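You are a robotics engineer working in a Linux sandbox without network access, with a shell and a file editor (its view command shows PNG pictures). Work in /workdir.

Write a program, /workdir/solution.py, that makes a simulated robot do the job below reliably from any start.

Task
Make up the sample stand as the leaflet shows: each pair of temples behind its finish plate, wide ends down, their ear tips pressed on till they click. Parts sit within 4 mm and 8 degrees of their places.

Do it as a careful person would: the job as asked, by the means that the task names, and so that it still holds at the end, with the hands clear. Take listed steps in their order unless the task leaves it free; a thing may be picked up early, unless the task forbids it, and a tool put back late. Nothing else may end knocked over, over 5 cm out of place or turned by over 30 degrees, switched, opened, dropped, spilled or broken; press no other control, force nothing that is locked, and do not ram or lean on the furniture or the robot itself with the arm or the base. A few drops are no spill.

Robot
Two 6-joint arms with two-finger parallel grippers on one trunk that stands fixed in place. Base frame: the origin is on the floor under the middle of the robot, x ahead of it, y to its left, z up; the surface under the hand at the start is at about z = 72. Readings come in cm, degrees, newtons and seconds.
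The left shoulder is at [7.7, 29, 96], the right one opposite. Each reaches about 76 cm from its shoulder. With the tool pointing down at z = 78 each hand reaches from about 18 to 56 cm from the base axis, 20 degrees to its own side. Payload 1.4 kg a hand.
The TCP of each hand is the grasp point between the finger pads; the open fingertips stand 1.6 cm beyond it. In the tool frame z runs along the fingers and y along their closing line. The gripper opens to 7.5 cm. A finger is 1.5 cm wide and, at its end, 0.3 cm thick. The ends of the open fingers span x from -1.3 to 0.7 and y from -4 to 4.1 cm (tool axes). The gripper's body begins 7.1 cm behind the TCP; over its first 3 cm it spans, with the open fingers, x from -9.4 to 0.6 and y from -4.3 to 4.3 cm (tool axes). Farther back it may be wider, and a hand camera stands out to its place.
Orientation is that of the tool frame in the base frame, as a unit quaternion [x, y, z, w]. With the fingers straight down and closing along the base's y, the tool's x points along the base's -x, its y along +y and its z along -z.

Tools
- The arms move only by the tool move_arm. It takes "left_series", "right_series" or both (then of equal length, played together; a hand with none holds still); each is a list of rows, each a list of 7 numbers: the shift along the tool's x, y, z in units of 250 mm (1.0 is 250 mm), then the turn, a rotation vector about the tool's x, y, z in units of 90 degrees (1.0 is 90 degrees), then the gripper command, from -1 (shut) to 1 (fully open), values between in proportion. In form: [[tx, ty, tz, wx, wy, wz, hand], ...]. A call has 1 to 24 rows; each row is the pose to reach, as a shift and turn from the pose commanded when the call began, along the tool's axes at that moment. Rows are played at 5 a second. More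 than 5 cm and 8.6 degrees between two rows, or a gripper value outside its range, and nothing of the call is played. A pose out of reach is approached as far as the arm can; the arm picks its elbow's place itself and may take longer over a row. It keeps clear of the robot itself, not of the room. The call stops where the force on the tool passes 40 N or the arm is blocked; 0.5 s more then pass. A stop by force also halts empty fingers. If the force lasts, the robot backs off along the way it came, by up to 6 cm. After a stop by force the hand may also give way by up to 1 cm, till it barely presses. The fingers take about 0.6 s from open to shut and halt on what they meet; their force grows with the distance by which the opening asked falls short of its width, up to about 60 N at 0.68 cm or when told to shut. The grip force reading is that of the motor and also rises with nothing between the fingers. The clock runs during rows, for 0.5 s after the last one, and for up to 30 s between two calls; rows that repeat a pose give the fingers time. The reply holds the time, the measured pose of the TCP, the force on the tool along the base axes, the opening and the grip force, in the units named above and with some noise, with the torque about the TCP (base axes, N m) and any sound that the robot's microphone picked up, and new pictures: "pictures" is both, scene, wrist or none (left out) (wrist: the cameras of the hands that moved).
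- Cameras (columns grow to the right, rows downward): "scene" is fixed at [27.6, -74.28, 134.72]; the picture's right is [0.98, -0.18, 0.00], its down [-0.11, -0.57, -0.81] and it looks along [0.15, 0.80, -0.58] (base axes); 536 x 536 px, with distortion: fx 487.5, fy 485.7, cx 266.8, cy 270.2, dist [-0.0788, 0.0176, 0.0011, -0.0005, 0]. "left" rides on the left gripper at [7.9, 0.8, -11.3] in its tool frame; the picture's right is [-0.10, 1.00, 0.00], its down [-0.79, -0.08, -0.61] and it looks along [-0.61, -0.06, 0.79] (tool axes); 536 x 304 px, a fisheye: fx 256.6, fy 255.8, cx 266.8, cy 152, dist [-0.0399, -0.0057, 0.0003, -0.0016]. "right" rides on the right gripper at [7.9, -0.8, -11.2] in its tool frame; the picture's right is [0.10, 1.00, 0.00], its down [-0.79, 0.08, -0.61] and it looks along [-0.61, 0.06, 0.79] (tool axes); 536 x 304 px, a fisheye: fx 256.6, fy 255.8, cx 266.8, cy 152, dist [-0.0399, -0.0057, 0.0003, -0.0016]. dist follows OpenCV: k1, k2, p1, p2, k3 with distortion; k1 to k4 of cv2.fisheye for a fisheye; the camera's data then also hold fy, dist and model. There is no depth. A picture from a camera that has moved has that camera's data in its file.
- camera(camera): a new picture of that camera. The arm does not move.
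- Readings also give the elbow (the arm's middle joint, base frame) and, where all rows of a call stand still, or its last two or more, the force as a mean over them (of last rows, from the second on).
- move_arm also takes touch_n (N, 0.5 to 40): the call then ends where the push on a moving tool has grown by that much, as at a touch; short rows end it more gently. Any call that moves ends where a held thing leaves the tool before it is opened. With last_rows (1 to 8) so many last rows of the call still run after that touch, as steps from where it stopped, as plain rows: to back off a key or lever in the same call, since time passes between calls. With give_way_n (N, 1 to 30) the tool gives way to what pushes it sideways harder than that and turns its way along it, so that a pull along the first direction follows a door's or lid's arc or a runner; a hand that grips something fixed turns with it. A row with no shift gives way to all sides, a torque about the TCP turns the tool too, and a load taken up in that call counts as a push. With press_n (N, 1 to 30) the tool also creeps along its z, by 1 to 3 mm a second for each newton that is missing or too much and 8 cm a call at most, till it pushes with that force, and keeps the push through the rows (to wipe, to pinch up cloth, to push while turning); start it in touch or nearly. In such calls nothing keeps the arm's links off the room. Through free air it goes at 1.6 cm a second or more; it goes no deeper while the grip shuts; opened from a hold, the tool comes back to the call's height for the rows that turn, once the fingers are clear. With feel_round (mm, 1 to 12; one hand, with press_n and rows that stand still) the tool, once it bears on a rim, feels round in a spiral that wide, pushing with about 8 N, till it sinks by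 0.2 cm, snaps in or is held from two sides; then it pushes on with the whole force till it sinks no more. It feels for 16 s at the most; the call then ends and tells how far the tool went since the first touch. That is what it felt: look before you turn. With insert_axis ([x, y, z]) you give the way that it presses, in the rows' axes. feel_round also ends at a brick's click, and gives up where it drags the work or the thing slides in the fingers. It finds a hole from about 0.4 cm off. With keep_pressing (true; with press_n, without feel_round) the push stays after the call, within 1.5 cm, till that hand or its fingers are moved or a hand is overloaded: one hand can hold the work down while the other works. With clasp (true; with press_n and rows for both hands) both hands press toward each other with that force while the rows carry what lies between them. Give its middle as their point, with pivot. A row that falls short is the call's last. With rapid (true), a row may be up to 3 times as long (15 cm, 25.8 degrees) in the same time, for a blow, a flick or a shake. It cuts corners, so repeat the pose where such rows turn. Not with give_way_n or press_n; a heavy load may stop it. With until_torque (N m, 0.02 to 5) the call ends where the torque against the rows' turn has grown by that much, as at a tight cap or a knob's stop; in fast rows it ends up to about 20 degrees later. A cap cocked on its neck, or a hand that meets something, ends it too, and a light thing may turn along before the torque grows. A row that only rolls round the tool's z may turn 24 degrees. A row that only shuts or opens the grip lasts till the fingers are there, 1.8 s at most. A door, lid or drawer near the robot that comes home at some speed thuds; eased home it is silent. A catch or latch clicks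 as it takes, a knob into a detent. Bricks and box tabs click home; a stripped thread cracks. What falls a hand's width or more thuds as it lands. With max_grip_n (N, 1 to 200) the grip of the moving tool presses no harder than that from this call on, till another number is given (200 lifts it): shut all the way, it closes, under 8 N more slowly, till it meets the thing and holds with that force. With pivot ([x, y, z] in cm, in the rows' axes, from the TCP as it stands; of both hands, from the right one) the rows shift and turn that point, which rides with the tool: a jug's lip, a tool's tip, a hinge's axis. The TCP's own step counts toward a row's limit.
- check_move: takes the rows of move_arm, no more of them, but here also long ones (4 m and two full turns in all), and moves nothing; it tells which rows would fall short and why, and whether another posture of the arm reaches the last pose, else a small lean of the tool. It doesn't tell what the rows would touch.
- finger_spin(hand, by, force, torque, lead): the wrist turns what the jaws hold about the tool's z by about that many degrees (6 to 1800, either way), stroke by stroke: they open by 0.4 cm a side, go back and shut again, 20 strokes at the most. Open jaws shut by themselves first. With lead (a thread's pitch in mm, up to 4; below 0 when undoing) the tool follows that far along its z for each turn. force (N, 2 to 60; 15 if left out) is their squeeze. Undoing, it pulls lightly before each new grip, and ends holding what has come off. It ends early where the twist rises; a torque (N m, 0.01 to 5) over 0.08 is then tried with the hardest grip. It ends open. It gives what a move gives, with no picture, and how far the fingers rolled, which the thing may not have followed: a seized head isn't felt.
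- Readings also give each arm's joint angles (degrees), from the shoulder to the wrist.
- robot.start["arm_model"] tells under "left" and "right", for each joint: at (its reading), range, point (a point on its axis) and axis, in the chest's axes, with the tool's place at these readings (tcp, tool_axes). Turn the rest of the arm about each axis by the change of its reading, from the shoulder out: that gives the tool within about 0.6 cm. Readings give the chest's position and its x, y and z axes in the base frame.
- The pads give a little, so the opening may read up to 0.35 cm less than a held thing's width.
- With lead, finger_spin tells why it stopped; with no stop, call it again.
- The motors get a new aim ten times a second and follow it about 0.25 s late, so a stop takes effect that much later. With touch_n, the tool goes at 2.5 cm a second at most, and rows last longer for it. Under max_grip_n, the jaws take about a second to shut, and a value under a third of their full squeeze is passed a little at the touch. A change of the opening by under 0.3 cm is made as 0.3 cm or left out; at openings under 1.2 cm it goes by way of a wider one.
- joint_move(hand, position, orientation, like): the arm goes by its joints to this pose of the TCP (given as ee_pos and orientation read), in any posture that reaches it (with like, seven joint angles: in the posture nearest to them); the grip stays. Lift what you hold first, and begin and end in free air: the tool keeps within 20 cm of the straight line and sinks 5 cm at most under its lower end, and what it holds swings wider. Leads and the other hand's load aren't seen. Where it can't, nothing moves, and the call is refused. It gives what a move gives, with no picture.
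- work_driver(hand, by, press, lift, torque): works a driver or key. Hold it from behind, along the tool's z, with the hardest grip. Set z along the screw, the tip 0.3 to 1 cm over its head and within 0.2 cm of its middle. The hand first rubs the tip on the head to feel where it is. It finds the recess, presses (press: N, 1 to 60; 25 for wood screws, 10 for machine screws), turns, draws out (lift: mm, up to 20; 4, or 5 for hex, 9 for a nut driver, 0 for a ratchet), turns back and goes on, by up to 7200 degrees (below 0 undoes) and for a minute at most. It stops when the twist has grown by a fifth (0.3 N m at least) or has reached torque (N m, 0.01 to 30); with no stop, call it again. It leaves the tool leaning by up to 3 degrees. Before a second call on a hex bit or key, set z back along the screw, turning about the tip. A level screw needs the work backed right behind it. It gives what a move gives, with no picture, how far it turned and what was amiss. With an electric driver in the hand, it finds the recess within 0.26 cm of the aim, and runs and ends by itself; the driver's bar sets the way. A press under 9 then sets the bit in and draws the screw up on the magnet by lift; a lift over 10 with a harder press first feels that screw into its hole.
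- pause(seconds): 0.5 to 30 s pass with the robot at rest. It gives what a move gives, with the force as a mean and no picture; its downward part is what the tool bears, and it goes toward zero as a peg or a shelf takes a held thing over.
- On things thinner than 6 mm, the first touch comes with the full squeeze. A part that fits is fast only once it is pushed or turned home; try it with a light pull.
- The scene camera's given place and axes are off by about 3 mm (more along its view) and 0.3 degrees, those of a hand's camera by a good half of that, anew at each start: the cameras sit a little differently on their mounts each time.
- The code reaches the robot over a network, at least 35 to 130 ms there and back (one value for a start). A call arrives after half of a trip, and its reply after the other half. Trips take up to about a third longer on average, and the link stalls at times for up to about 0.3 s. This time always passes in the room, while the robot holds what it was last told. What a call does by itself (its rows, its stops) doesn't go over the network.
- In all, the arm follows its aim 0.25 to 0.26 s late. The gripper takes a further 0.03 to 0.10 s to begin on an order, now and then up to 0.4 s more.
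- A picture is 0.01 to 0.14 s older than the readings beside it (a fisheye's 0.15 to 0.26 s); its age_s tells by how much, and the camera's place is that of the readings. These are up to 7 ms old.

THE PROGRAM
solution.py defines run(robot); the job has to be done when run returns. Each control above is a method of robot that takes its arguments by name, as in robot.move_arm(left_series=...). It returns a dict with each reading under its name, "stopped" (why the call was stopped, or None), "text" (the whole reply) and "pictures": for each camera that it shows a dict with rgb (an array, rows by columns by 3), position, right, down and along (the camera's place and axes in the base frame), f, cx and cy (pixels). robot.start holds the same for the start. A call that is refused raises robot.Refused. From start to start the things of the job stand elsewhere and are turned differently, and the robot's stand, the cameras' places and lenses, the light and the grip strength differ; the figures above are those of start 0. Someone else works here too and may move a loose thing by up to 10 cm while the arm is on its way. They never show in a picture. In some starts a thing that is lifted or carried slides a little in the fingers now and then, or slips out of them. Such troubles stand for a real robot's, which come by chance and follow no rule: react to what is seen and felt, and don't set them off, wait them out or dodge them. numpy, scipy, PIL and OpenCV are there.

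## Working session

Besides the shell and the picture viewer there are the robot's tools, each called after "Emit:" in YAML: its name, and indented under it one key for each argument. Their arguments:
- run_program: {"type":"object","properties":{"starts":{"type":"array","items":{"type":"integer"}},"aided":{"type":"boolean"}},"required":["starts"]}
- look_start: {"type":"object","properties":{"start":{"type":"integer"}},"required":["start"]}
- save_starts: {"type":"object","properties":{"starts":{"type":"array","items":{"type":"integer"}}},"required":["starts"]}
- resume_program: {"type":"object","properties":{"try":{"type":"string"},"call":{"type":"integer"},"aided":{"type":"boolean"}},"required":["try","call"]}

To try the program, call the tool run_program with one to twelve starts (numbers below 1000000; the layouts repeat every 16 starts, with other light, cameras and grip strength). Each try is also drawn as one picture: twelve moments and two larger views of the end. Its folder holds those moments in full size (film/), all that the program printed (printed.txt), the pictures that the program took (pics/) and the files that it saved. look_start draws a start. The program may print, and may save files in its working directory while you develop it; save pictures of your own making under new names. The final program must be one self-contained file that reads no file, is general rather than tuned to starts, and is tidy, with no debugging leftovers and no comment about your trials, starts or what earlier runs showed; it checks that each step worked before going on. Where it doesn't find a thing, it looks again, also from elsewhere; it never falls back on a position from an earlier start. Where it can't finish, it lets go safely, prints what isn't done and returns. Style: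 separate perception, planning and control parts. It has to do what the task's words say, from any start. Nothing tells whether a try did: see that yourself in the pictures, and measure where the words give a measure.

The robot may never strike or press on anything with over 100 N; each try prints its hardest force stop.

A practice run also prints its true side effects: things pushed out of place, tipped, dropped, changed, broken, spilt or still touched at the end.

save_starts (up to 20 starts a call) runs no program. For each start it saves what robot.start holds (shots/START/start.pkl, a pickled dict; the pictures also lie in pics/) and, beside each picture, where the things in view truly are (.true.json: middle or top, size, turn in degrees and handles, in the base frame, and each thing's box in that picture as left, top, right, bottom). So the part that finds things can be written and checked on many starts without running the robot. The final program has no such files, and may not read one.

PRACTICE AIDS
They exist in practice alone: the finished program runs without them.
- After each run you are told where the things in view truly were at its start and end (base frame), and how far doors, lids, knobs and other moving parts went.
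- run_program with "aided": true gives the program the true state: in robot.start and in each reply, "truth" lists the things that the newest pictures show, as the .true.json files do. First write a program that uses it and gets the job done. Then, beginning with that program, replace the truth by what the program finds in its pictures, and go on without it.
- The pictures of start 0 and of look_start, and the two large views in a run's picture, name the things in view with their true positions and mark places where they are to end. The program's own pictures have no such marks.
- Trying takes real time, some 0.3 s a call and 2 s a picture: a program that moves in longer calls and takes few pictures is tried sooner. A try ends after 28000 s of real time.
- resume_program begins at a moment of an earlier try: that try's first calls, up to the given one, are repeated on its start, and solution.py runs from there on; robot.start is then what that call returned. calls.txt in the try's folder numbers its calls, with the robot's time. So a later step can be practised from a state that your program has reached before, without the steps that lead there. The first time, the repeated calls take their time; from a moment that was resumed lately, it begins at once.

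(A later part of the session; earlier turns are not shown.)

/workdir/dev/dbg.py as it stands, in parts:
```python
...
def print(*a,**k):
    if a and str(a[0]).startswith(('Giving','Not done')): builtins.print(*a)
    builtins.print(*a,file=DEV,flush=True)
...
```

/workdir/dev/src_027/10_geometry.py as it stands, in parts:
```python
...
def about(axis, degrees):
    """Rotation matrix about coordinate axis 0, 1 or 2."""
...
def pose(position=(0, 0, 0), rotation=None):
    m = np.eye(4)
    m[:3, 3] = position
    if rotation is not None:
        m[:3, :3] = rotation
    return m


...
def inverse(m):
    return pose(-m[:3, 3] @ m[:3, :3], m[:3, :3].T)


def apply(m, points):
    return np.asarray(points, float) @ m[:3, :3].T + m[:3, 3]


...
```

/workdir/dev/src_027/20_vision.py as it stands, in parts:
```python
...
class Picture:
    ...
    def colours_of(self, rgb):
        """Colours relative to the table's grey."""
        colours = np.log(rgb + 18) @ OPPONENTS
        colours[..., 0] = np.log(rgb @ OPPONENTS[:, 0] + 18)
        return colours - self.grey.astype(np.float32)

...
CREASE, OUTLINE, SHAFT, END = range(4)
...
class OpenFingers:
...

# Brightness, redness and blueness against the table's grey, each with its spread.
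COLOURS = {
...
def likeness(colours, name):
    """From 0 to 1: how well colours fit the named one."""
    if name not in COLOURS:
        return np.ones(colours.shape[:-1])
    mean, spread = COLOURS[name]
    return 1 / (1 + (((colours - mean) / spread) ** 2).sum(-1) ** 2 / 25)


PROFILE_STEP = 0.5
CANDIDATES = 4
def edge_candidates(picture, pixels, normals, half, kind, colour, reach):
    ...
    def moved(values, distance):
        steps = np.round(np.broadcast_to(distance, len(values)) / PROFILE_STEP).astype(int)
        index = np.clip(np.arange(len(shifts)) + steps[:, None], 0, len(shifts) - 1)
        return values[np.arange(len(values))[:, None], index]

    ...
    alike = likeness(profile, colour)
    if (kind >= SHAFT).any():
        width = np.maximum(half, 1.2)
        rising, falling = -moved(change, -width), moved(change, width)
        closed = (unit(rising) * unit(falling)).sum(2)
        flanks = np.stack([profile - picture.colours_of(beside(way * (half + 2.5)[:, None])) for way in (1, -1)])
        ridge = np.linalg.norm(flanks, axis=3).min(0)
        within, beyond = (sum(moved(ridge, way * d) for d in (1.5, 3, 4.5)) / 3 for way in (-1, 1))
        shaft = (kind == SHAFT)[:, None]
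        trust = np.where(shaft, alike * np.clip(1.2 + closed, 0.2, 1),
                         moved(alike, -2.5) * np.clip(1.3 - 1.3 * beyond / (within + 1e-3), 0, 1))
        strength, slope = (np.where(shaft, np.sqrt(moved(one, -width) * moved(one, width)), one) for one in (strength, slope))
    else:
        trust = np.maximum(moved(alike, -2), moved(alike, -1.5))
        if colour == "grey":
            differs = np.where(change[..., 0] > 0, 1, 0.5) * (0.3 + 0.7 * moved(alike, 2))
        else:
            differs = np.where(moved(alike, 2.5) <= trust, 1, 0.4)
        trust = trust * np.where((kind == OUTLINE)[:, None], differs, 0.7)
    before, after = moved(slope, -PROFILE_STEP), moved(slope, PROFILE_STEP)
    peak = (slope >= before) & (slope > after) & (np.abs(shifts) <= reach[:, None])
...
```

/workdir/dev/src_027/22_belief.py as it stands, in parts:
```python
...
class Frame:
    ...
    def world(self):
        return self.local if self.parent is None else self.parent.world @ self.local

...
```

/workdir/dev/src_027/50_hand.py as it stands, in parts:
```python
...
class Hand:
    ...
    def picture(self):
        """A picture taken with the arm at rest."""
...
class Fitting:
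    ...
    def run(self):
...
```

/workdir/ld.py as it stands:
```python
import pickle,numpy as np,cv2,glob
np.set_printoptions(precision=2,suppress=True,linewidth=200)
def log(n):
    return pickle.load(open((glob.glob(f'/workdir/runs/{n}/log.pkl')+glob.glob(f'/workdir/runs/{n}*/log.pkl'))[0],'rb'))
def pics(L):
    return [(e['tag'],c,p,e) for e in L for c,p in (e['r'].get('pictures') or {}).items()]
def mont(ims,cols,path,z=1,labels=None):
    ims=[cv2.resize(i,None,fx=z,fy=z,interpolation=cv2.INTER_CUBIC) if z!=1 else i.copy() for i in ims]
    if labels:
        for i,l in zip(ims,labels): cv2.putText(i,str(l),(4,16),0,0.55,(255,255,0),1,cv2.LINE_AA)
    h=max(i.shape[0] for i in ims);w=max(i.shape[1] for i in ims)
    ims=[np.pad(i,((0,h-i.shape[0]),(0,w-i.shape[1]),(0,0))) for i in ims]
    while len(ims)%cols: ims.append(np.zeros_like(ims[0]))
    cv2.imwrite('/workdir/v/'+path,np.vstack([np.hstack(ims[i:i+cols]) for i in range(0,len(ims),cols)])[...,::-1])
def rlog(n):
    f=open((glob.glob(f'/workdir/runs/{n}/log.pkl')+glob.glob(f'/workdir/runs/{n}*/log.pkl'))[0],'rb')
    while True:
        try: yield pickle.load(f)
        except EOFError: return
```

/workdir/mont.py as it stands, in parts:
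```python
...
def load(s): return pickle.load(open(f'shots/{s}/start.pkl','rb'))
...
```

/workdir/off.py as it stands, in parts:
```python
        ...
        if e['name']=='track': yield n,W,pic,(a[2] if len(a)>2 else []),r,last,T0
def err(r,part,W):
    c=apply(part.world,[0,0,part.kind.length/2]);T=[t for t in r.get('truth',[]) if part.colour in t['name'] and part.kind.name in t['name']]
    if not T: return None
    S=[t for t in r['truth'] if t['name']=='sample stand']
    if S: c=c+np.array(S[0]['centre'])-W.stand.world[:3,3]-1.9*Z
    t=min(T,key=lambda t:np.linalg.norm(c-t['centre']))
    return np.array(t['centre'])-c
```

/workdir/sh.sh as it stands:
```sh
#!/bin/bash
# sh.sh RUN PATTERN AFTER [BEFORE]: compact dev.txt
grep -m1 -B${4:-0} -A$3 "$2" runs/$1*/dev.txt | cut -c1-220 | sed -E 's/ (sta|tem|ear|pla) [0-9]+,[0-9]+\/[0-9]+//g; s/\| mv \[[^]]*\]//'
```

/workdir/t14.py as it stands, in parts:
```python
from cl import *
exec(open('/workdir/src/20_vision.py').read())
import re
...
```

View /workdir/v/a.png

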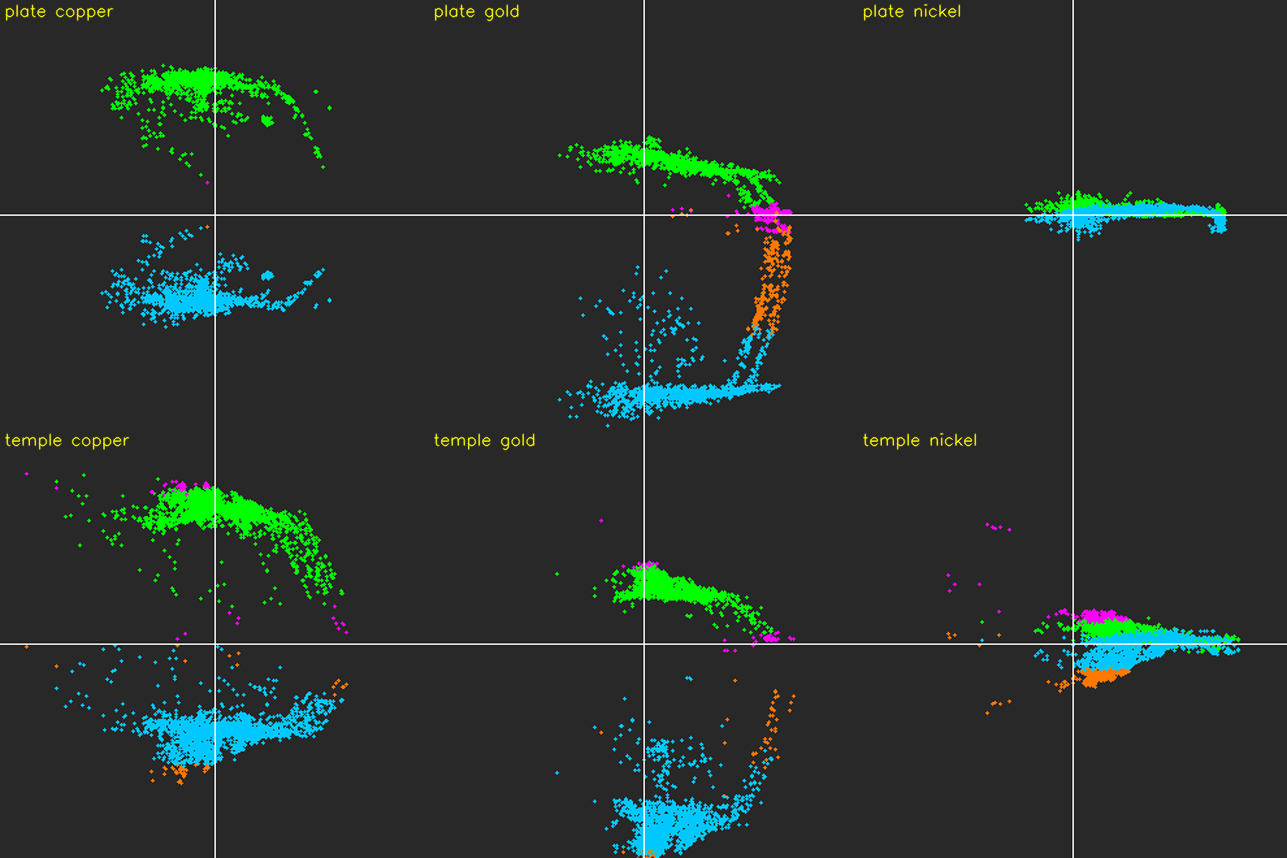

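```bash
cd /workdir && cat > t39.py <<'EOF'
from off import *
import re
B=[]
for f in sorted(glob.glob('dev/rec_027*')):
    R=pickle.load(open(f,'rb'));run=f[8:-4];txt=open('runs/%s/dev.txt'%run).read()
    for r in R:
        for k,c,col,rgb,d,s in r['cols']:
            if c=='brown' and d<30: B.append(col)
    marks=[(int(m.group(1)),m.group(2),m.start()) for m in re.finditer(r'\[(\d+) \d+s\] (PLACE.*|PICK.*|END)',txt)]
    for (a,t,i),(b,_,j) in zip(marks,marks[1:]):
        if 'PLACE' in t and 'tip stand' in t:
            seg=txt[i:j];H=[r for r in R if a<r['n']<b and 'tsup' in r and not r['own']];O=[r for r in R if a<r['n']<b and 'tsup' in r and r['own']]
            if len(H)<2: continue
            h=H[1];ok='ok  ' if 'placed' in seg else 'FAIL'
            if h['colour']=='blue' or ok!='ok  ' or 'dip False' in seg or (h['tsup'] or [0])[0]<.6:
                e=h['teye'];o=O[1]['teye']
                print(run[-2:],a,h['colour'][:4],ok,seg.count('dip False'),'helper az %4.0f d %2.0f sup %s'%(np.degrees(np.arctan2(e[0],-e[1])),np.hypot(*e[:2]),np.round(h['tsup'],2)),'own az %4.0f sup %s'%(np.degrees(np.arctan2(o[0],-o[1])),O[1]['tsup'] and np.round(O[1]['tsup'],2)),'lean',h['tlean'].round(1)[:2],'te',None if h['te'] is None else (10*h['te']@h['R']).round(1)[:2],re.findall('Trying again: the (.*)',seg))
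B=np.vstack(B);L=likeness(B,'brown');print(np.percentile(B[L<.3],[5,25,50,75,95],axis=0).T)
EOF
python t39.py
```

```text
64 370 brow FAIL 0 helper az   25 d 31 sup [ 0.91 34.  ] own az  -94 sup [ 0.85 19.  ] lean [-0.  -0.3] te [0.2 0.2] ['brown ear tip went past its temple']
64 507 blue FAIL 0 helper az   25 d 31 sup [ 0.43 34.  ] own az  -96 sup [ 0.05 13.  ] lean [-0.9 -0. ] te [-0.6 -1. ] ['blue ear tip went past its temple']
64 552 blue FAIL 2 helper az    7 d 31 sup [ 0.47 34.  ] own az  -93 sup None lean [1.4 0.5] te [-0.5 -1. ] ['blue ear tip went past its temple']
64 607 blue ok   0 helper az   37 d 29 sup [ 0.39 33.  ] own az  -92 sup None lean [2.6 1.6] te [0.4 0.9] []
64 650 blue FAIL 0 helper az  -69 d 30 sup [ 0.09 34.  ] own az    6 sup [ 0.72 18.  ] lean [3.4 0.5] te [-1.1  3.1] ['blue ear tip went past its temple']
64 686 blue FAIL 1 helper az  -53 d 37 sup [ 0.47 34.  ] own az   -0 sup [ 0.75 18.  ] lean [-3.1 -0. ] te [-0.6  0. ] ['right hand does not reach that far']
64 738 blue ok   0 helper az  -71 d 34 sup [ 0.22 34.  ] own az    3 sup [ 0.58 18.  ] lean [ 3.2 -0.7] te [ 0.6 -0.2] []
64 866 red ok   0 helper az  -71 d 30 sup [ 0.54 34.  ] own az    1 sup [ 0.64 29.  ] lean [ 0.  -0.3] te [-0.1 -0.1] []
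65 324 brow ok   0 helper az   77 d 31 sup [ 0.56 34.  ] own az   -3 sup [ 0.7 33. ] lean [ 0.3 -0. ] te [-1.2 -0.5] []
65 416 blue ok   0 helper az   65 d 31 sup [ 0.5 34. ] own az   -5 sup [ 0.27 34.  ] lean [ 1.9 -0.2] te [-0.8  0.2] []
65 451 blue ok   0 helper az   29 d 31 sup [ 0.55 34.  ] own az  -95 sup None lean [ 0.4 -0.1] te [-0.5  0.7] []
65 489 gree ok   0 helper az   78 d 31 sup [ 0.56 34.  ] own az   -2 sup [ 0.65 33.  ] lean [-1.5  0.1] te [-0.6  1.5] []
65 594 red ok   0 helper az  -67 d 30 sup [ 0.3 34. ] own az    1 sup [ 0.86 24.  ] lean [-2.3 -0.4] te [-0.3  1.8] []
67 377 brow ok   0 helper az   82 d 31 sup [ 0.53 34.  ] own az   -3 sup [ 0.8 14. ] lean [2.6 0. ] te [0.  0.3] []
67 486 blue ok   0 helper az   77 d 30 sup [ 0.36 34.  ] own az   -5 sup [ 0.66 15.  ] lean [ 0.9 -0.3] te [ 0.2 -0.3] []
67 541 blue ok   0 helper az  -54 d 37 sup [ 0.58 34.  ] own az    5 sup [ 0.46 14.  ] lean [ 0.9 -0.9] te [ 0.8 -0.1] []
67 701 red ok   0 helper az  -66 d 30 sup [ 0.55 34.  ] own az    2 sup [ 0.8 28. ] lean [ 0.3 -0.2] te [0.4 0.6] []
68 371 brow ok   0 helper az   96 d 31 sup [ 0.27 33.  ] own az   -2 sup [0.81 8.  ] lean [-0.4  0.2] te [-0.5  2.2] []
68 433 brow ok   1 helper az  -58 d 37 sup [ 0.71 34.  ] own az    4 sup [ 0.83 13.  ] lean [0.9 0.5] te [-0.3  1.5] []
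68 561 blue ok   1 helper az  -23 d 30 sup [ 0.57 34.  ] own az   93 sup [ 0.19 16.  ] lean [-0.2  0.3] te [-0.6 -0.1] []
68 631 blue ok   0 helper az  -58 d 30 sup [ 0.37 34.  ] own az    5 sup [ 0.44 24.  ] lean [3.2 0.3] te [-1.   0.9] []
68 750 red ok   0 helper az  -65 d 30 sup [ 0.54 34.  ] own az    4 sup [ 0.55 33.  ] lean [ 1.6 -0. ] te [-0.8  1.2] []
68 786 red ok   0 helper az  -65 d 30 sup [ 0.6 34. ] own az    2 sup [ 0.54 33.  ] lean [ 1.7 -0.1] te [-0.4  1. ] []
70 553 blue ok   0 helper az   22 d 31 sup [ 0.41 34.  ] own az   88 sup [ 0.07 12.  ] lean [2.2 0.4] te [-0.3 -0.7] []
70 597 blue FAIL 1 helper az   22 d 31 sup [ 0.53 34.  ] own az   87 sup [ 0.05 33.  ] lean [ 1.1 -0.3] te [ 0.7 -1.5] ['blue ear tip missed its temple']
70 667 blue FAIL 1 helper az    5 d 30 sup [ 0.43 34.  ] own az   91 sup [ 0.12 33.  ] lean [-0.1  2.3] te [-0.6 -2.4] ['blue ear tip went past its temple']
70 720 blue FAIL 0 helper az   10 d 28 sup [ 0.18 34.  ] own az   92 sup [ 0.04 33.  ] lean [ 0.1 -1.9] te [ 3.4 -2. ] ['blue ear tip went past its temple']
70 792 blue ok   0 helper az   23 d 30 sup [ 0.51 34.  ] own az   88 sup [ 0.04 33.  ] lean [2.3 2.6] te [-1.  -0.2] []
70 851 red ok   0 helper az   75 d 31 sup [ 0.23 34.  ] own az -176 sup [ 0.2 33. ] lean [-0.1  0.1] te [-0.1 -1.4] []
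70 888 red ok   0 helper az  108 d 31 sup [ 0.14 34.  ] own az -177 sup [ 0.22 33.  ] lean [-2.8  0.3] te [-0.3 -1.2] []
72 543 brow ok   0 helper az  -76 d 37 sup [ 0.59 34.  ] own az    3 sup [ 0.87 10.  ] lean [2.7 0.1] te [-0.5 -1.3] []
72 586 blue FAIL 0 helper az  -71 d 37 sup [ 0.29 34.  ] own az    3 sup [ 0.6 11. ] lean [ 0.3 -0.4] te [ 0.2 -0.4] ['blue ear tip missed its temple']
72 613 blue ok   0 helper az  -59 d 34 sup [ 0.35 33.  ] own az    2 sup [ 0.56 11.  ] lean [-1.4  0.5] te [-0.3 -0.7] []
72 667 blue ok   0 helper az  -60 d 34 sup [ 0.23 34.  ] own az    3 sup [ 0.82 12.  ] lean [-2.5 -0.3] te [-0.4 -0.4] []
72 809 red ok   0 helper az  -71 d 37 sup [ 0.48 34.  ] own az    2 sup [ 0.62 12.  ] lean [ 0.4 -0.1] te [-0.1  0.3] []
74 402 brow ok   1 helper az  -67 d 31 sup [ 0.78 34.  ] own az    3 sup [ 0.69 18.  ] lean [ 0.4 -0. ] te [-0.6 -1.3] []
74 492 blue ok   0 helper az  -66 d 31 sup [ 0.46 34.  ] own az    4 sup [ 0.38 22.  ] lean [ 3.  -0.3] te [ 0.1 -0.9] []
74 535 blue ok   0 helper az  -67 d 30 sup [ 0.43 34.  ] own az    3 sup [ 0.43 19.  ] lean [-0. -0.] te [-0.2 -1. ] []
74 654 red ok   0 helper az  -67 d 31 sup [ 0.17 34.  ] own az   -0 sup [ 0.68 18.  ] lean [ 0.1 -0.5] te [-0.2  0.1] []
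74 701 red ok   0 helper az  -67 d 31 sup [ 0.23 34.  ] own az    2 sup [ 0.56 17.  ] lean [ 0.2 -0.1] te [0.  0.3] []
75 397 brow FAIL 2 helper az  -24 d 31 sup [ 0.9 34. ] own az   94 sup [ 0.76 17.  ] lean [-0.1  0.4] te [-0.8 -1.7] ['right hand does not reach that far']
75 514 blue ok   0 helper az   24 d 30 sup [ 0.57 34.  ] own az  -95 sup [ 0.03 28.  ] lean [-0.1  0.2] te [-0.8 -0.4] []
75 562 blue ok   0 helper az  -24 d 31 sup [ 0.59 34.  ] own az   93 sup [ 0.02 28.  ] lean [1.3 0.4] te [-0.5 -0.8] []
75 668 gree ok   1 helper az  -24 d 30 sup [ 0.91 34.  ] own az   98 sup [ 0.86 33.  ] lean [-2.4  0.3] te [-0.5  1.1] []
75 766 red ok   0 helper az  -72 d 30 sup [ 0.55 34.  ] own az    3 sup [ 0.46 33.  ] lean [-2.4  0.2] te [0.1 1.9] []
77 385 brow ok   1 helper az   76 d 31 sup [ 0.66 34.  ] own az   -3 sup [ 0.63 10.  ] lean [-1.4 -0.5] te [-0.4  0.3] []
77 454 blue ok   0 helper az   66 d 37 sup [ 0.37 34.  ] own az   -2 sup [ 0.89 15.  ] lean [-2.7 -0.3] te [ 0.  -0.3] []
77 494 blue FAIL 0 helper az   70 d 38 sup [ 0.24 33.  ] own az   -2 sup [0.47 9.  ] lean [ 0.4 -0.2] te [ 0.1 -0.4] ['blue ear tip went past its temple']
77 525 blue ok   0 helper az   53 d 37 sup [ 0.61 34.  ] own az   -4 sup [ 0.44 11.  ] lean [ 2.1 -0. ] te [ 0.6 -0.6] []
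77 654 red ok   0 helper az  106 d 31 sup [ 0.13 34.  ] own az   -3 sup [ 0.92 12.  ] lean [-0.   0.2] te [ 0.7 -0.6] []
78 466 blue FAIL 0 helper az  -74 d 30 sup [ 0.23 34.  ] own az    3 sup [ 0.67 16.  ] lean [2.6 0.3] te [-0.5  1.9] ['blue ear tip went past its temple']
78 497 blue ok   0 helper az  -57 d 37 sup [ 0.5 34. ] own az    2 sup [ 0.71 16.  ] lean [-3.   0.2] te [ 0.3 -0.9] []
78 549 blue ok   0 helper az  -57 d 30 sup [ 0.49 34.  ] own az    4 sup [ 0.69 19.  ] lean [-0.3  0. ] te [-0.5  0.1] []
78 588 gree ok   1 helper az  -57 d 31 sup [ 0.93 34.  ] own az    3 sup [ 0.66 25.  ] lean [0.1 0.5] te [-0.7 -0.7] []
79 567 brow ok   0 helper az   74 d 38 sup [ 0.58 34.  ] own az   -3 sup [ 0.78 12.  ] lean [3.1 1.1] te [-0.2  1.8] []
79 661 brow ok   0 helper az   62 d 38 sup [ 0.52 33.  ] own az   -2 sup [ 0.65 10.  ] lean [2.9 0.4] te [-0.2  1.1] []
79 728 blue ok   0 helper az   74 d 31 sup [ 0.49 34.  ] own az   -4 sup [ 0.76 14.  ] lean [0.3 0.8] te [-0.4  1.2] []
79 779 blue ok   0 helper az  -57 d 37 sup [ 0.54 33.  ] own az    3 sup [0.81 8.  ] lean [ 2.9 -0.3] te [0.5 0.8] []
79 937 red ok   0 helper az  -63 d 37 sup [ 0.46 34.  ] own az    3 sup [ 0.83 14.  ] lean [2.9 0.8] te [0.1 0.4] []
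79 973 red ok   0 helper az  -62 d 37 sup [ 0.51 34.  ] own az    4 sup [ 0.86 15.  ] lean [ 2.7 -0.1] te [-0.2  0.4] []
[[-1.35 -0.19 -0.02  0.2   0.38]
 [ 0.08  0.14  0.2   0.27  0.61]
 [-0.51 -0.07 -0.03 -0.    0.02]]
```

```bash
cd /workdir && for s in 64 75 72 79; do echo "== $s"; grep -v '^  [0-9]' runs/027_start$s/dev.txt | grep -B7 -A2 'does not reach' | cut -c1-150 | head -44; done; ./sh.sh 027_start78 'does not go home' 12 14
```

```text
== 64
   q [ 40.  48.  63.  27. 116.  29.]
   dip True foot [ 0.14 -0.19 -0.66]
Trying again: the blue ear tip went past its temple
[686 968s] PLACE blue ear tip stand [0.   0.   7.95] blue
   hover [0. 0.] gap [-0.21 -0.44  0.41  1.37 -0.81  0.35] foot [ 0.16 -0.25  0.24]
   q [ 41.  62.  35.  47. 116.  29.]
   dip False foot [ 0.3  -0.32 -1.44]
Trying again: the right hand does not reach that far
[738 1025s] PLACE blue ear tip stand [0.   0.   7.95] blue
   hover [0. 0.] gap [ 0.57  0.24  0.54 -0.44 -0.79 -0.31] foot [-0.01  0.01  0.26]
== 75
[397 584s] PLACE brown ear tip stand [0.   0.   7.95] brown
   hover [0. 0.] gap [0.76 0.94 0.06 0.06 0.26 0.12] foot [0.   0.02 0.38]
   q [ 38.  49.  54.  56.  64. -53.]
   dip False foot [-0.05 -0.41 -1.08]
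   hover [-0.06 -0.01] gap [ 1.86  0.69  0.22  0.73  0.17 -0.7 ] foot [ 0.24 -0.16 -0.33]
   q [ 37.  59.  36.  68.  62. -56.]
   dip False foot [ 0.65 -0.69 -2.07]
Trying again: the right hand does not reach that far
[473 683s] PLACE brown ear tip stand [0.   0.   7.95] brown
   hover [0. 0.] gap [ 0.09  0.87 -0.49 -0.44 -0.61 -0.49] foot [-0.02  0.12  0.56]
== 72
   q [ 35.  65.  56.   3. 126.  25.]
   dip True foot [-0.12 -0.2  -0.51]
   home foot [-0.01 -0.01 -2.03]
[58 120s] placed [-0.24  0.07  0.26] cpu 27
[58 120s] PICK nickel temple left hand, yaw 90, pitch 48, depth 2.6
[68 136s] picked w 0.21 off [-0.27  0.01  0.11] [-0.18 -1.28 -0.03]
[68 136s] PLACE nickel temple stand [-5.2  2.6  2. ] nickel
Trying again: the left hand does not reach that far
[78 151s] PLACE nickel temple stand [-5.2  2.6  2. ] nickel
   hover [0. 0.] gap [-0.41  0.54 -0.92  0.13  0.41  0.07] foot [0.13 0.16 0.67]
== 79
   q [15. 64. 41. 35. 96. 15.]
   dip True foot [-0.01 -0.06 -0.97]
   home foot [ 0.03  0.01 -1.74]
[191 308s] placed [2.64 0.08 0.08] cpu 49
[191 308s] PICK black temple left hand, yaw 90, pitch 72, depth 5.2
[207 336s] picked w 0.32 off [0.07 0.02 0.19] [-0.89 -1.1  -0.1 ]
[207 336s] PLACE black temple stand [12.4  2.6  2. ] black
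Trying again: the left hand does not reach that far
[225 367s] PLACE black temple stand [12.4  2.6  2. ] black
Trying again: the left hand does not reach that far
[237 383s] PLACE black temple stand [12.4  2.6  2. ] black
Trying again: the left hand does not reach that far
[264 414s] PLACE black temple temple rack [-1.6  2.   1.2] None
   hover [0. 0.] gap [ 0.5  -0.34 -0.6   0.12 -0.07  0.08] foot [0.03 0.24 0.58]
--
[285 443s] placed [-0.64 -0.01 -0.44] cpu 62
[285 443s] PICK black temple left hand, yaw 90, pitch 72, depth 5.2
[301 466s] picked w 0.32 off [ 0.    0.03 -0.14] [-1.18  0.23  0.15]
[301 466s] PLACE black temple stand [12.4  2.6  2. ] black
   hover [0. 0.] gap [-0.95  0.4  -0.11 -0.2   0.15  0.12] foot [0.11 0.17 0.44]
   q [ 40.  84.  28.   2. 123.  19.]
   dip False foot [-0.03  0.35 -1.34]
Trying again: the left hand does not reach that far
[325 507s] PLACE black temple stand [12.4  2.6  2. ] black
   hover [0. 0.] gap [-0.58 -1.26 -0.08 -0.09  0.28 -0.1 ] foot [-0.    0.13  0.42]
  47 r  57/23 T-e [-0.1  0.3 -3.5] tilt 1(1) z 76.0
  49 l  54/33 T-e [-0.8 -0.6 -4. ] tilt 1(1) z 75.7
  50 r  58/23 T-e [-0.8 -0.7 -4. ] tilt 1(0) z 75.7
   hover [0. 0.] gap [ 0.34  0.02  0.35  0.07 -0.21 -0.19] foot [0.09 0.08 0.3 ]
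   q [ 32.  46.  76.  31. 110.  35.]
  53 l  54/28 T-e [-0.5 -0.4 -3.8] tilt 0(1) z 74.4
  54 r  51/18 T-e [-0.4  0.3 -3.6] tilt 0(0) z 74.4
   dip True foot [-0.02 -0.13 -1.04]
  56 l  53/27 T-e [-0.4  0.6 -3.4] tilt 1(0) z 74.0
  57 r  41/17 T-e [-0.4  0.5 -3.4] tilt 1(0) z 74.0
  59 l  51/26 T-e [-0.5  0.4 -3.3] tilt 1(0) z 74.0
  60 r  48/16 T-e [-0.5  0.3 -3.2] tilt 1(1) z 74.0
  62 l  53/26 T-e [ 0.3 -0.  -3.2] tilt 1(1) z 74.0
  63 r  48/16 T-e [ 0.3  0.1 -3.1] tilt 1(1) z 74.0
Trying again: the nickel temple does not go home
[67 131s] PLACE nickel temple stand [-2.   2.6  2. ] nickel
  70 l  67/35 T-e [-0.7 -1.3  0.3] tilt 1(1) z 77.9
  71 r  67/24 T-e [-0.8  0.1 -1.3] tilt 1(0) z 77.9
  73 l  63/34 T-e [-0.5 -0.1 -1.4] tilt 1(0) z 76.4
  74 r  54/24 T-e [-0.5  0.2 -1.6] tilt 1(0) z 76.4
  78 l  64/34 T-e [-0.5  0.2 -1.7] tilt 1(0) z 76.0
  79 r  55/24 T-e [-0.5  0.3 -1.8] tilt 1(1) z 76.0
  81 l  60/34 T-e [ 0.   0.2 -2.3] tilt 1(0) z 76.0
  82 r  54/24 T-e [ 0.   0.3 -2.4] tilt 1(0) z 76.0
   hover [0. 0.] gap [-0.12 -0.11 -0.11  0.   -0.33 -0.16] foot [0.11 0.15 0.44]
   q [ 32.  47.  73.  35. 110.  35.]
  84 l  61/31 T-e [-0.5 -0.6 -2.9] tilt 1(1) z 74.9
```

```bash
cd /workdir && cat > t40.py <<'EOF'
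"""history of temple lean in the stand"""
import glob,sys,pickle,numpy as np,re
COL=dict(gold=-10.8,nickel=-3.6,copper=3.6,black=10.8)
for d in sorted(glob.glob('runs/%s*'%sys.argv[1]))[:int(sys.argv[2]) if len(sys.argv)>2 else 99]:
    H={};S=None;n=-1;txt=open(d+'/dev.txt').read()
    with open(d+'/log.pkl','rb') as f:
        while True:
            try: e=pickle.load(f)
            except Exception: break
            if e['call']=='event': continue
            n+=1;T=e['r'].get('truth')
            if not T: continue
            S=([t for t in T if t['name']=='sample stand'] or [S])[0]
            if not S: continue
            a=np.radians(S['yaw']);R=np.array([[np.cos(a),-np.sin(a),0],[np.sin(a),np.cos(a),0],[0,0,1]])
            for t in T:
                c=t['name'].split()[0]
                if c in COL and 'temple' in t['name'] and t['foot_top_z'][0]<74.1:
                    p=(np.array(t['centre'])-S['centre'])@R
                    if abs(p[0]-COL[c])<2.6 and abs(p[1]-2.6)<1:
                        h=H.setdefault(round(COL[c]+1.6*np.sign(p[0]-COL[c]),1),[]);v=(t['tilt'],round(10*(p[1]-2.6)))
                        if not h or h[-1][1]!=v: h.append((n,v))
    done=[int(m) for m in re.findall(r'\[(\d+) \d+s\] placed',txt)]
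    print(d,done)
    for x,h in sorted(H.items()): print('   %5.1f'%x,' '.join('%d:%d/%d'%(n,*v) for n,v in h)[-150:])
EOF
python t40.py 027_start6 4
```

```text
runs/027_start64 [58, 91, 138, 177, 217, 289, 319, 353, 441, 491, 640, 769, 814, 856, 898, 935, 973, 1005, 1052, 1099]
   -12.4 172:0/0 388:1/-1 391:0/0 394:2/0 396:1/0 397:2/2 398:1/-1 426:2/-2 429:3/-2 432:2/-1 433:3/-1 434:3/0 436:3/1 437:2/1 439:2/2 546:3/2
    -9.2 133:0/0 476:2/-2 479:1/-1 482:1/1 483:1/0 485:0/0 486:2/2 487:1/1 489:2/1 580:2/2 633:3/2
    -5.2 86:1/0 89:0/0 538:1/-1 543:3/-2 569:3/-1 570:3/-2 581:3/-1 582:3/-2 585:4/-2 603:5/-1 604:4/-2 630:3/-2 631:4/-2 633:2/-1 634:2/0 635:1/1 638:0/1
    -2.0 53:1/0 56:0/0 677:0/1 680:3/3 682:4/3 685:3/3 702:3/2 708:0/0 710:2/-1 717:2/-2 732:4/-3 760:1/-1 761:1/1 762:1/0 764:3/2 767:2/2 808:3/2
     2.0 348:1/-1 351:3/-3 803:4/-3 805:1/-1 807:2/1 808:2/-1 809:3/2
     5.2 314:0/0 321:4/-2 394:3/-2 843:4/-2 849:1/0 850:0/1 851:3/2 890:3/3
     9.2 284:0/0 884:1/-1 887:2/-1 890:1/0 891:0/0 892:1/0 893:2/2 896:2/1 928:2/2 1044:3/2
    12.4 215:2/-2 314:3/-2 429:3/-3 921:4/-3 924:3/-3 927:1/1 928:0/0 930:3/2 933:2/2 968:3/2
runs/027_start65 [51, 89, 126, 166, 204, 237, 278, 313, 355, 400, 440, 477, 538, 583, 626, 665, 729, 764, 808, 844, 891]
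   -12.4 161:1/-1 164:0/-1 343:1/-2 346:2/-2 349:0/0 350:2/1 531:3/1 573:3/2 621:3/1 724:3/2 839:3/1 883:3/2
    -9.2 121:1/-1 124:0/-1 387:2/-2 390:0/-1 395:4/2 397:3/2 398:3/1 621:3/0 724:3/1 839:3/0 883:3/1
    -5.2 84:1/-1 233:2/-1 427:3/-2 430:2/-1 433:0/0 434:1/1 435:4/3 438:3/3 621:3/2 724:3/3 839:3/2 883:3/3
    -2.0 46:0/0 465:2/-1 471:0/1 472:2/2 473:1/1 621:1/0 719:1/1 724:1/2 803:2/2 839:2/1 883:2/2
     2.0 308:1/1 311:2/2 435:3/2 472:3/3 525:2/2 528:1/2 531:2/1 533:1/1 535:3/2 536:2/2 617:3/2 724:3/3 839:3/2 883:3/3
     5.2 273:0/0 276:0/1 570:2/-1 576:1/3 577:1/2 578:4/4 581:3/4 621:3/3 724:3/4 839:3/3 883:3/4
     9.2 232:2/3 235:3/4 614:2/3 621:4/3 624:3/3 724:3/4 839:3/3 883:3/4
    12.4 199:1/1 202:3/-1 621:3/-2 652:4/-2 658:1/0 659:0/0 660:3/3 724:3/4 839:3/3 883:3/4
runs/027_start67 [65, 103, 139, 175, 215, 270, 310, 358, 406, 467, 526, 596, 648, 690, 737, 782, 896]
   -12.4 170:0/-1 173:1/-2 392:3/-3 395:3/-4 398:0/-1 399:1/-1 400:0/-1 401:4/2 404:3/-3
    -9.2 134:0/-1 438:2/0 452:1/-2 455:3/-3 458:2/-2 459:1/-1 460:2/1 463:3/1
    -5.2 98:0/-1 512:2/-2 515:4/-3 518:1/-1 520:0/0 521:2/1 524:2/-2 683:3/-3
    -2.0 60:0/0 63:0/-1 581:1/-1 584:2/-1 589:1/-1 590:0/0 591:1/1 593:2/1 594:1/1 686:2/1
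     2.0 353:1/-1 356:0/0 635:1/-1 638:2/-2 641:1/0 643:2/1 644:1/1 645:2/1 646:1/1 730:2/1
     5.2 305:1/0 308:2/-2 356:3/-2 677:4/-3 683:1/-1 684:1/0 685:2/2 688:2/1 726:2/2
     9.2 265:0/0 268:1/0 301:0/0 302:0/1 724:3/-1 727:3/-2 730:1/0 731:1/1 732:3/2 733:2/2
    12.4 210:1/0 213:0/1 767:1/0 770:3/-1 773:0/0 774:1/1 775:3/3 776:3/2 778:3/3 784:2/2
runs/027_start68 [72, 118, 154, 193, 230, 271, 306, 354, 415, 550, 614, 659, 696, 740, 777, 812, 870, 947, 988, 1030]
   -12.4 188:1/1 191:2/2 298:3/2 400:1/1 403:3/2 406:0/-1 407:1/0 408:3/2 412:4/2 413:3/2
    -9.2 7:0/0 470:0/-1 473:1/-1 476:3/-2 478:2/-2 481:3/-2 486:2/-1 487:3/-1 488:4/0 491:0/0 495:1/1 538:1/-1 541:2/-2 544:0/0 545:3/2 548:2/1 579:2/2 606:3/2
    -5.2 113:0/0 578:2/-1 579:1/-1 580:2/-1 586:1/-1 587:4/1 590:1/1 602:0/0 604:1/0 608:1/1 610:2/2 689:3/2
    -2.0 67:1/0 70:3/-2 647:4/-3 653:1/1 654:3/2 656:2/2 691:3/2
     2.0 352:1/-1 683:3/-2 687:4/-2 689:2/1 690:1/1 691:3/3 692:2/2 693:3/3 694:2/2 735:3/2 767:3/3
     5.2 301:0/0 728:2/-1 731:1/0 734:1/1 735:3/3 738:0/0
     9.2 266:1/0 764:2/-1 767:3/-1 770:1/0 771:0/1 772:2/2 773:1/2 775:1/1 1022:0/1
    12.4 225:1/0 800:2/-1 806:0/1 807:3/3 810:2/3 845:3/3 861:3/4
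```

```bash
cd /workdir && python - <<'EOF'
import re
p='src/20_vision.py';s=open(p).read()
a=s.index("# Brightness, redness and blueness against");b=s.index("PROFILE_STEP = 0.5")
s=s[:a]+'''# Shades of each colour: brightness, redness and blueness against the table's grey, then the spread of each.
# Metal also mirrors the stand, and pales in glare.
COLOURS = {
    "grey": [(0.3, 0, 0, 0.6, 0.07, 0.07)],
    "white": [(0.75, 0.02, 0, 0.22, 0.07, 0.07)],
    "tan": [(0.1, 0.14, -0.19, 0.6, 0.06, 0.08)],
    "gold": [(0.1, 0.23, -0.66, 0.5, 0.08, 0.2), (0.9, 0.02, -0.4, 0.2, 0.07, 0.17)],
    "nickel": [(0.35, 0.03, -0.01, 0.5, 0.05, 0.05), (0.3, 0.1, -0.12, 0.15, 0.03, 0.03)],
    "copper": [(-0.05, 0.54, -0.32, 0.5, 0.15, 0.12), (0.75, 0.3, -0.28, 0.2, 0.12, 0.1)],
    "black": [(-0.95, 0.03, 0.05, 0.33, 0.08, 0.08)],
    "brown": [(-0.45, 0.43, -0.2, 0.42, 0.14, 0.13)],
    "blue": [(-0.1, -0.36, 0.6, 0.5, 0.15, 0.16)],
    "green": [(-0.4, -0.68, -0.37, 0.45, 0.22, 0.13)],
    "red": [(-0.15, 1.08, -0.02, 0.45, 0.2, 0.1)],
}


def likeness(colours, name):
    """From 0 to 1: how well colours fit the named one."""
    if name not in COLOURS:
        return np.ones(colours.shape[:-1])
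    misfit = np.min([(((colours - shade[:3]) / shade[3:]) ** 2).sum(-1) for shade in COLOURS[name]], 0)
    return 1 / (1 + misfit ** 2 / 25)


'''+s[b:]
s=s.replace('''        shaft = (kind == SHAFT)[:, None]
        trust = np.where(shaft, alike * np.clip(1.2 + closed, 0.2, 1),''','''        shaft = (kind == SHAFT)[:, None]
        ground = (moved(rgb, -half - 2) + moved(rgb, half + 2)) / 2
        cover = np.clip(np.tanh(0.85 * half), 0.45, 1)[:, None, None]  # blur mixes a thin shaft with its ground
        unmixed = likeness(picture.colours_of(np.maximum(ground + (rgb - ground) / cover, 0).astype(np.float32)), colour)
        trust = np.where(shaft, np.maximum(alike, unmixed) * np.clip(1.2 + closed, 0.2, 1),''')
open(p,'w').write(s)
EOF
cat > t41.py <<'EOF'
"""summary of rec files: t41.py dir"""
from off import *
import collections
for D in sys.argv[1:]:
    T=collections.defaultdict(list);P=collections.defaultdict(list)
    for f in sorted(glob.glob(D+'/rec_027*')):
        if f[-6:-4] not in '64 70 77 78 72 68 67 75': continue
        for r in pickle.load(open(f,'rb')):
            if r['held'] and not r['own'] and abs(r['pos'][1])<4:
                if r.get('te') is not None and r['pos'][2]>12.4 and np.abs(r['te']).max()<1: T[r['colour']].append(np.r_[(10*r['te']@r['R'])[:2],(r['tsup'] or [0])[0]])
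                if r['e'] is not None and np.abs(r['e']).max()<1: P[r['kind'][:3]+' '+r['colour']].append(np.r_[10*r['e']@r['R'],(r['sup'] or [0])[0]])
    print(D)
    for k,v in sorted(T.items()): v=np.array(v);print('  under %-6s n%3d rms %s >1.6: %.2f sup %.2f'%(k,len(v),np.sqrt((v[:,:2]**2).mean(0)),(np.abs(v[:,:2]).max(1)>1.6).mean(),v[:,2].mean()))
    for k,v in sorted(P.items()): v=np.array(v);print('  %-12s n%3d mean %s rms %s sup %.2f'%(k,len(v),v[:,:3].mean(0).round(1),np.sqrt((v[:,:3]**2).mean(0)).round(1),v[:,3].mean()))
EOF
mkdir -p dev/r0 && mv dev/rec_027* dev/r0/ && (for s in 64 70 77 78 72 68 67 75; do echo 027_start$s; done | xargs -P2 -n1 python t37.py); mkdir -p dev/r1; mv dev/rec_027* dev/r1; python t41.py dev/r0 dev/r1
```

```text
dev/r0
  under blue   n125 rms [1.17 1.25] >1.6: 0.30 sup 0.39
  under brown  n 92 rms [0.89 1.8 ] >1.6: 0.18 sup 0.75
  under green  n 76 rms [0.5  0.56] >1.6: 0.00 sup 0.84
  under red    n 55 rms [0.4  0.81] >1.6: 0.05 sup 0.54
  ear blue     n 71 mean [-0.5  0.3 -0.2] rms [0.8 0.8 0.6] sup 0.86
  ear brown    n131 mean [-0.6 -0.1 -0.6] rms [1.1 1.  1.6] sup 0.77
  pla black    n 51 mean [-0.  -1.4  0.3] rms [0.6 2.4 0.9] sup 0.43
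  pla copper   n 75 mean [ 0.8  0.  -0.6] rms [1.5 0.4 0.9] sup 0.62
  pla gold     n 40 mean [-0.1  0.  -0.3] rms [1.  1.1 0.4] sup 0.64
  pla nickel   n 39 mean [-0.4  0.6 -0.2] rms [1.1 1.  0.5] sup 0.16
  tem black    n103 mean [ 0.3 -0.4 -0.2] rms [0.8 1.1 0.8] sup 0.41
  tem copper   n 91 mean [ 0.1 -0.6 -0.3] rms [0.5 1.1 0.7] sup 0.73
  tem gold     n 91 mean [-0.3 -0.6 -0.4] rms [0.5 1.1 0.7] sup 0.63
  tem nickel   n115 mean [-0.3 -0.6 -1.5] rms [0.6 0.9 2.3] sup 0.43
dev/r1
  under blue   n116 rms [0.79 1.22] >1.6: 0.27 sup 0.49
  under brown  n 86 rms [0.93 2.52] >1.6: 0.33 sup 0.82
  under green  n 73 rms [0.48 0.55] >1.6: 0.00 sup 0.87
  under red    n 48 rms [0.48 0.76] >1.6: 0.06 sup 0.56
  ear blue     n 71 mean [-0.5  0.3 -0.2] rms [0.8 0.9 0.5] sup 0.87
  ear brown    n131 mean [-0.2  0.7 -0.6] rms [1.  2.5 1.7] sup 0.82
  pla black    n 51 mean [-0.1 -1.8  0.3] rms [0.8 2.8 0.9] sup 0.43
  pla copper   n 75 mean [ 0.7 -0.1 -0.6] rms [1.5 0.6 0.9] sup 0.61
  pla gold     n 40 mean [-0.3  1.1 -0.4] rms [1.3 2.4 0.5] sup 0.63
  pla nickel   n 40 mean [-0.6  0.6 -0.4] rms [1.3 1.2 0.5] sup 0.26
  tem black    n 92 mean [ 0.3 -0.3 -0.4] rms [0.9 1.1 1. ] sup 0.48
  tem copper   n 79 mean [ 0.2 -0.5 -0.3] rms [0.6 1.1 0.7] sup 0.74
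  tem gold     n 80 mean [-0.3 -0.7 -0.3] rms [0.5 1.1 0.6] sup 0.70
  tem nickel   n 99 mean [-0.2 -0.7 -0.7] rms [0.5 1.  2.1] sup 0.56
```

```bash
cd /workdir && cat > t42.py <<'EOF'
from off import *
for f in sorted(glob.glob(sys.argv[1]+'/rec_027*')):
    out=[]
    for r in pickle.load(open(f,'rb')):
        if r['held'] and not r['own'] and abs(r['pos'][1])<4 and r['e'] is not None and .22<np.abs(r['e']).max()<1:
            if out and out[-1][0]==r['colour']+r['kind'][:3] and r['n']-out[-1][2]<25: out[-1][2]=r['n'];out[-1][3].append(10*r['e']@r['R'])
            else: out.append([r['colour']+r['kind'][:3],r['n'],r['n'],[10*r['e']@r['R']]])
    print(f[-6:-4],' | '.join('%s %d-%d %s'%(a,b,c,np.mean(d,0).round(1)) for a,b,c,d in out))
EOF
python t42.py dev/r0; echo; python t42.py dev/r1
```

```text
64 brownear 387-393 [-0.9  1.2  2.7]
65 blacktem 221-231 [-0.1  0.9  2.3]
67 blacktem 245-245 [ 1.8 -0.8  4.6] | coppertem 335-335 [ 0.6 -0.1  2.5] | brownear 383-383 [3.  0.9 0.9]
68 nickeltem 40-69 [-1.4 -1.4 -2.9] | nickeltem 98-106 [-1.3 -0.2 -3.3] | brownear 380-405 [-1.2  2.1 -0.6] | brownear 440-472 [-1.8  0.7 -5.4] | blueear 649-652 [-0.8  2.2 -0.5]
70 nickeltem 123-153 [-0.  -0.7 -3.8] | nickeltem 199-269 [-0.6 -0.3 -3.4] | coppertem 383-386 [-0.7  3.1 -0.9] | brownear 471-471 [-1.9  0.8 -2.5] | brownear 527-527 [-2.4  0.1 -1.3] | blackpla 1018-1125 [-0.4 -3.2  0.8] | copperpla 1203-1300 [ 2.7  0.1 -0.9]
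72 nickeltem 43-55 [-0.2 -0.2  4.9] | goldtem 134-134 [ 0.5 -2.5 -0.5] | goldtem 173-173 [-0.4 -2.3 -1.5] | blacktem 341-341 [-4.9 -1.3  1.2] | nickelpla 964-964 [-0.2  2.6  0.9] | blackpla 1065-1081 [ 1.2  2.2 -1.9]
74 goldtem 158-171 [-0.8 -3.2 -0.1] | brownear 360-382 [-0.9 -2.7  0.3] | brownear 409-409 [-2.8 -1.8  0.5] | blueear 496-496 [-2.2 -1.7  0.4]
75 nickeltem 41-57 [ 0.1 -0.9 -3.4] | goldtem 139-152 [-0.5 -2.4  0.3] | blacktem 196-203 [ 1.5  2.2 -1.4] | brownear 455-466 [-0.1 -2.7 -2.9] | blackpla 1027-1027 [ 1.3  2.2 -0. ]
77 coppertem 281-281 [ 0.7 -2.6 -0.2]
78 nickeltem 50-54 [-0.6 -0.  -2.4] | nickeltem 82-110 [-0.3 -0.9 -2. ] | brownear 379-379 [-2.5 -2.6  0.2]
79 brownear 572-626 [-1.   2.3 -1.7] | brownear 677-677 [-1.1  2.2 -0. ]

64 blacktem 235-246 [ 0.2 -0.7 -2.6] | brownear 381-393 [-0.9  1.1  2.6]
67 blacktem 245-245 [ 1.9 -1.2  4.6] | coppertem 335-335 [ 0.7 -0.2  2.6] | brownear 383-394 [ 0.8  1.8 -1. ]
68 brownear 377-405 [ 0.3  7.  -0.4] | brownear 440-543 [ 0.6  3.9 -2.5] | blueear 636-649 [-0.4  2.2  0.1] | goldpla 831-867 [-2.2  4.6 -0.7] | nickelpla 903-941 [-2.4  2.2 -0.6] | copperpla 971-974 [-2.1 -1.4  0.2] | blackpla 1009-1027 [-1.3 -4.7  0.7]
70 nickeltem 123-132 [-0.1 -1.2 -2.3] | nickeltem 199-269 [-0.6 -0.2 -3.6] | coppertem 383-386 [-0.7  3.3 -0.9] | brownear 471-471 [-1.9  0.8 -2.5] | brownear 527-533 [-2.7  0.3 -1.2] | blueear 563-563 [-2.3 -0.3 -0.9] | blackpla 1018-1125 [-0.4 -3.3  0.8] | copperpla 1213-1305 [ 2.7  0.1 -1. ]
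72 nickeltem 43-55 [-0.3 -0.2  5.8] | goldtem 134-134 [ 0.5 -2.5 -0.4] | goldtem 173-173 [-0.4 -2.3 -1.4] | blacktem 341-341 [-4.9 -1.2  1.2] | brownear 495-495 [-0.2 -0.3  2.4] | blackpla 1081-1081 [ 1.1  2.1 -1.6]
75 nickeltem 44-44 [-0.3 -1.3 -2.3] | goldtem 139-152 [-0.5 -2.4  0.2] | blacktem 196-206 [ 1.5  2.2 -1.3] | brownear 466-466 [-0.4 -2.9 -5.4] | blackpla 1027-1027 [ 1.3  2.1 -0. ]
77 coppertem 312-320 [ 0.5 -2.3 -0.8]
78 nickeltem 44-57 [-0.5 -0.2  2.4] | nickeltem 85-85 [-0.6 -0.6 -2.2] | nickeltem 110-124 [-0.5 -2.7 -0.4] | brownear 379-379 [-2.6 -2.9  0.2] | brownear 421-421 [-2.2 -2.1 -0.6]
```

```bash
cd /workdir && python - <<'EOF'
# refined true stand yaw per layout from seated plates
import glob,pickle,numpy as np
COL=dict(gold=-10.8,nickel=-3.6,copper=3.6,black=10.8);out={}
for d in sorted(glob.glob('runs/027*')):
    S=None;P={}
    with open(d+'/log.pkl','rb') as f:
        while True:
            try: e=pickle.load(f)
            except Exception: break
            if e['call']=='event': continue
            for t in e['r'].get('truth') or []:
                if t['name']=='sample stand': S=t
                if 'plate' in t['name'] and abs(t['centre'][2]-75.6)<.05 and t['tilt']==0: P[t['name'].split()[0]]=t['centre']
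    if len(P)>=3:
        x=np.array([COL[k] for k in P]);p=np.array(list(P.values()))[:,:2];v=(x-x.mean())@(p-p.mean(0))
        out[tuple(S['centre'][:2])]=round(float(np.degrees(np.arctan2(v[1],v[0]))),2);print(d,S['yaw'],out[tuple(S['centre'][:2])])
s=open('off.py').read()
a=s.index('def err(')
s=s[:a]+'YAW=%r\n'%out+'''def err(r,part,W):
    c=apply(part.world,[0,0,part.kind.length/2]);T=[t for t in r.get('truth',[]) if part.colour in t['name'] and part.kind.name in t['name']]
    S=[t for t in r.get('truth',[]) if t['name']=='sample stand']
    if not T or not S: return None
    S=S[0];true=pose(np.array(S['centre'])-1.9*Z,about(2,YAW.get(tuple(S['centre'][:2]),S['yaw'])))
    return min((apply(W.stand.world@inverse(true),t['centre'])-c for t in T),key=np.linalg.norm)
'''
open('off.py','w').write(s)
EOF
(for s in 64 70 77 78 72 68 67 75; do echo 027_start$s; done | xargs -P2 -n1 python t37.py); mkdir -p dev/r1; mv dev/rec_027* dev/r1; python t41.py dev/r1; python t42.py dev/r1
```

```text
runs/027_start64 -85.0 -84.98
runs/027_start65 -96.0 -95.55
runs/027_start68 -103.0 -102.88
runs/027_start72 -85.0 -84.81
runs/027_start74 -47.0 -47.25
runs/027_start75 -83.0 -83.27
runs/027_start78 -82.0 -81.79
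runs/027_start79 -93.0 -92.85
dev/r1
  under blue   n116 rms [0.83 1.28] >1.6: 0.28 sup 0.49
  under brown  n 86 rms [0.83 1.3 ] >1.6: 0.08 sup 0.82
  under green  n 73 rms [0.49 0.31] >1.6: 0.00 sup 0.87
  under red    n 48 rms [0.49 0.69] >1.6: 0.00 sup 0.56
  ear blue     n 71 mean [-0.5  0.2 -0.2] rms [0.9 0.8 0.5] sup 0.87
  ear brown    n131 mean [-0.4 -0.1 -0.6] rms [1.1 1.  1.7] sup 0.82
  pla black    n 51 mean [ 0.1 -0.9  0.3] rms [0.5 1.4 0.9] sup 0.43
  pla copper   n 75 mean [ 0.9  0.2 -0.6] rms [1.6 0.5 0.9] sup 0.61
  pla gold     n 40 mean [-0.2  0.6 -0.4] rms [0.8 0.7 0.5] sup 0.63
  pla nickel   n 40 mean [-0.4  0.3 -0.4] rms [0.8 0.7 0.5] sup 0.26
  tem black    n 92 mean [ 0.2 -0.1 -0.4] rms [0.9 0.9 1. ] sup 0.48
  tem copper   n 79 mean [ 0.1 -0.4 -0.3] rms [0.6 1.2 0.7] sup 0.74
  tem gold     n 80 mean [-0.3 -0.9 -0.3] rms [0.5 1.1 0.6] sup 0.70
  tem nickel   n 99 mean [-0.2 -0.7 -0.7] rms [0.6 1.  2.1] sup 0.56
64 blacktem 235-246 [ 0.1 -0.6 -2.6] | brownear 381-393 [-1.   0.9  2.6]
67 blacktem 245-245 [ 1.6 -0.2  4.6] | coppertem 335-335 [ 0.5 -0.   2.6] | brownear 383-394 [ 1.1  0.7 -0.8]
68 brownear 440-472 [-1.1  0.2 -5.5]
70 nickeltem 123-132 [-0.2 -1.4 -2.3] | nickeltem 199-269 [-0.8 -0.4 -3.6] | coppertem 383-400 [-1.1  3.  -1.1] | brownear 466-488 [-2.2 -0.6 -1.1] | brownear 516-533 [-2.8 -0.4 -1.3] | blueear 563-563 [-2.5 -0.7 -0.9] | blackpla 1111-1111 [ 0.2 -2.3 -0.1] | copperpla 1203-1310 [ 2.7  0.5 -1.1]
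72 nickeltem 43-55 [-0.2 -0.2  5.8] | blacktem 341-341 [-4.7 -1.6  1.2] | brownear 495-495 [-0.1  0.2  2.4]
75 nickeltem 44-44 [-0.  -1.  -2.3] | brownear 466-466 [ 0.1 -1.6 -5.4]
77 coppertem 312-312 [ 0.7 -2.3 -0.8]
78 nickeltem 44-57 [-0.6 -0.3  2.4] | nickeltem 85-85 [-0.7 -0.7 -2.2] | nickeltem 110-124 [-0.6 -3.  -0.4] | goldtem 202-202 [-1.1 -2.3 -0.3] | brownear 379-379 [-2.6 -2.9  0.2] | brownear 421-421 [-2.2 -2.2 -0.6]
```

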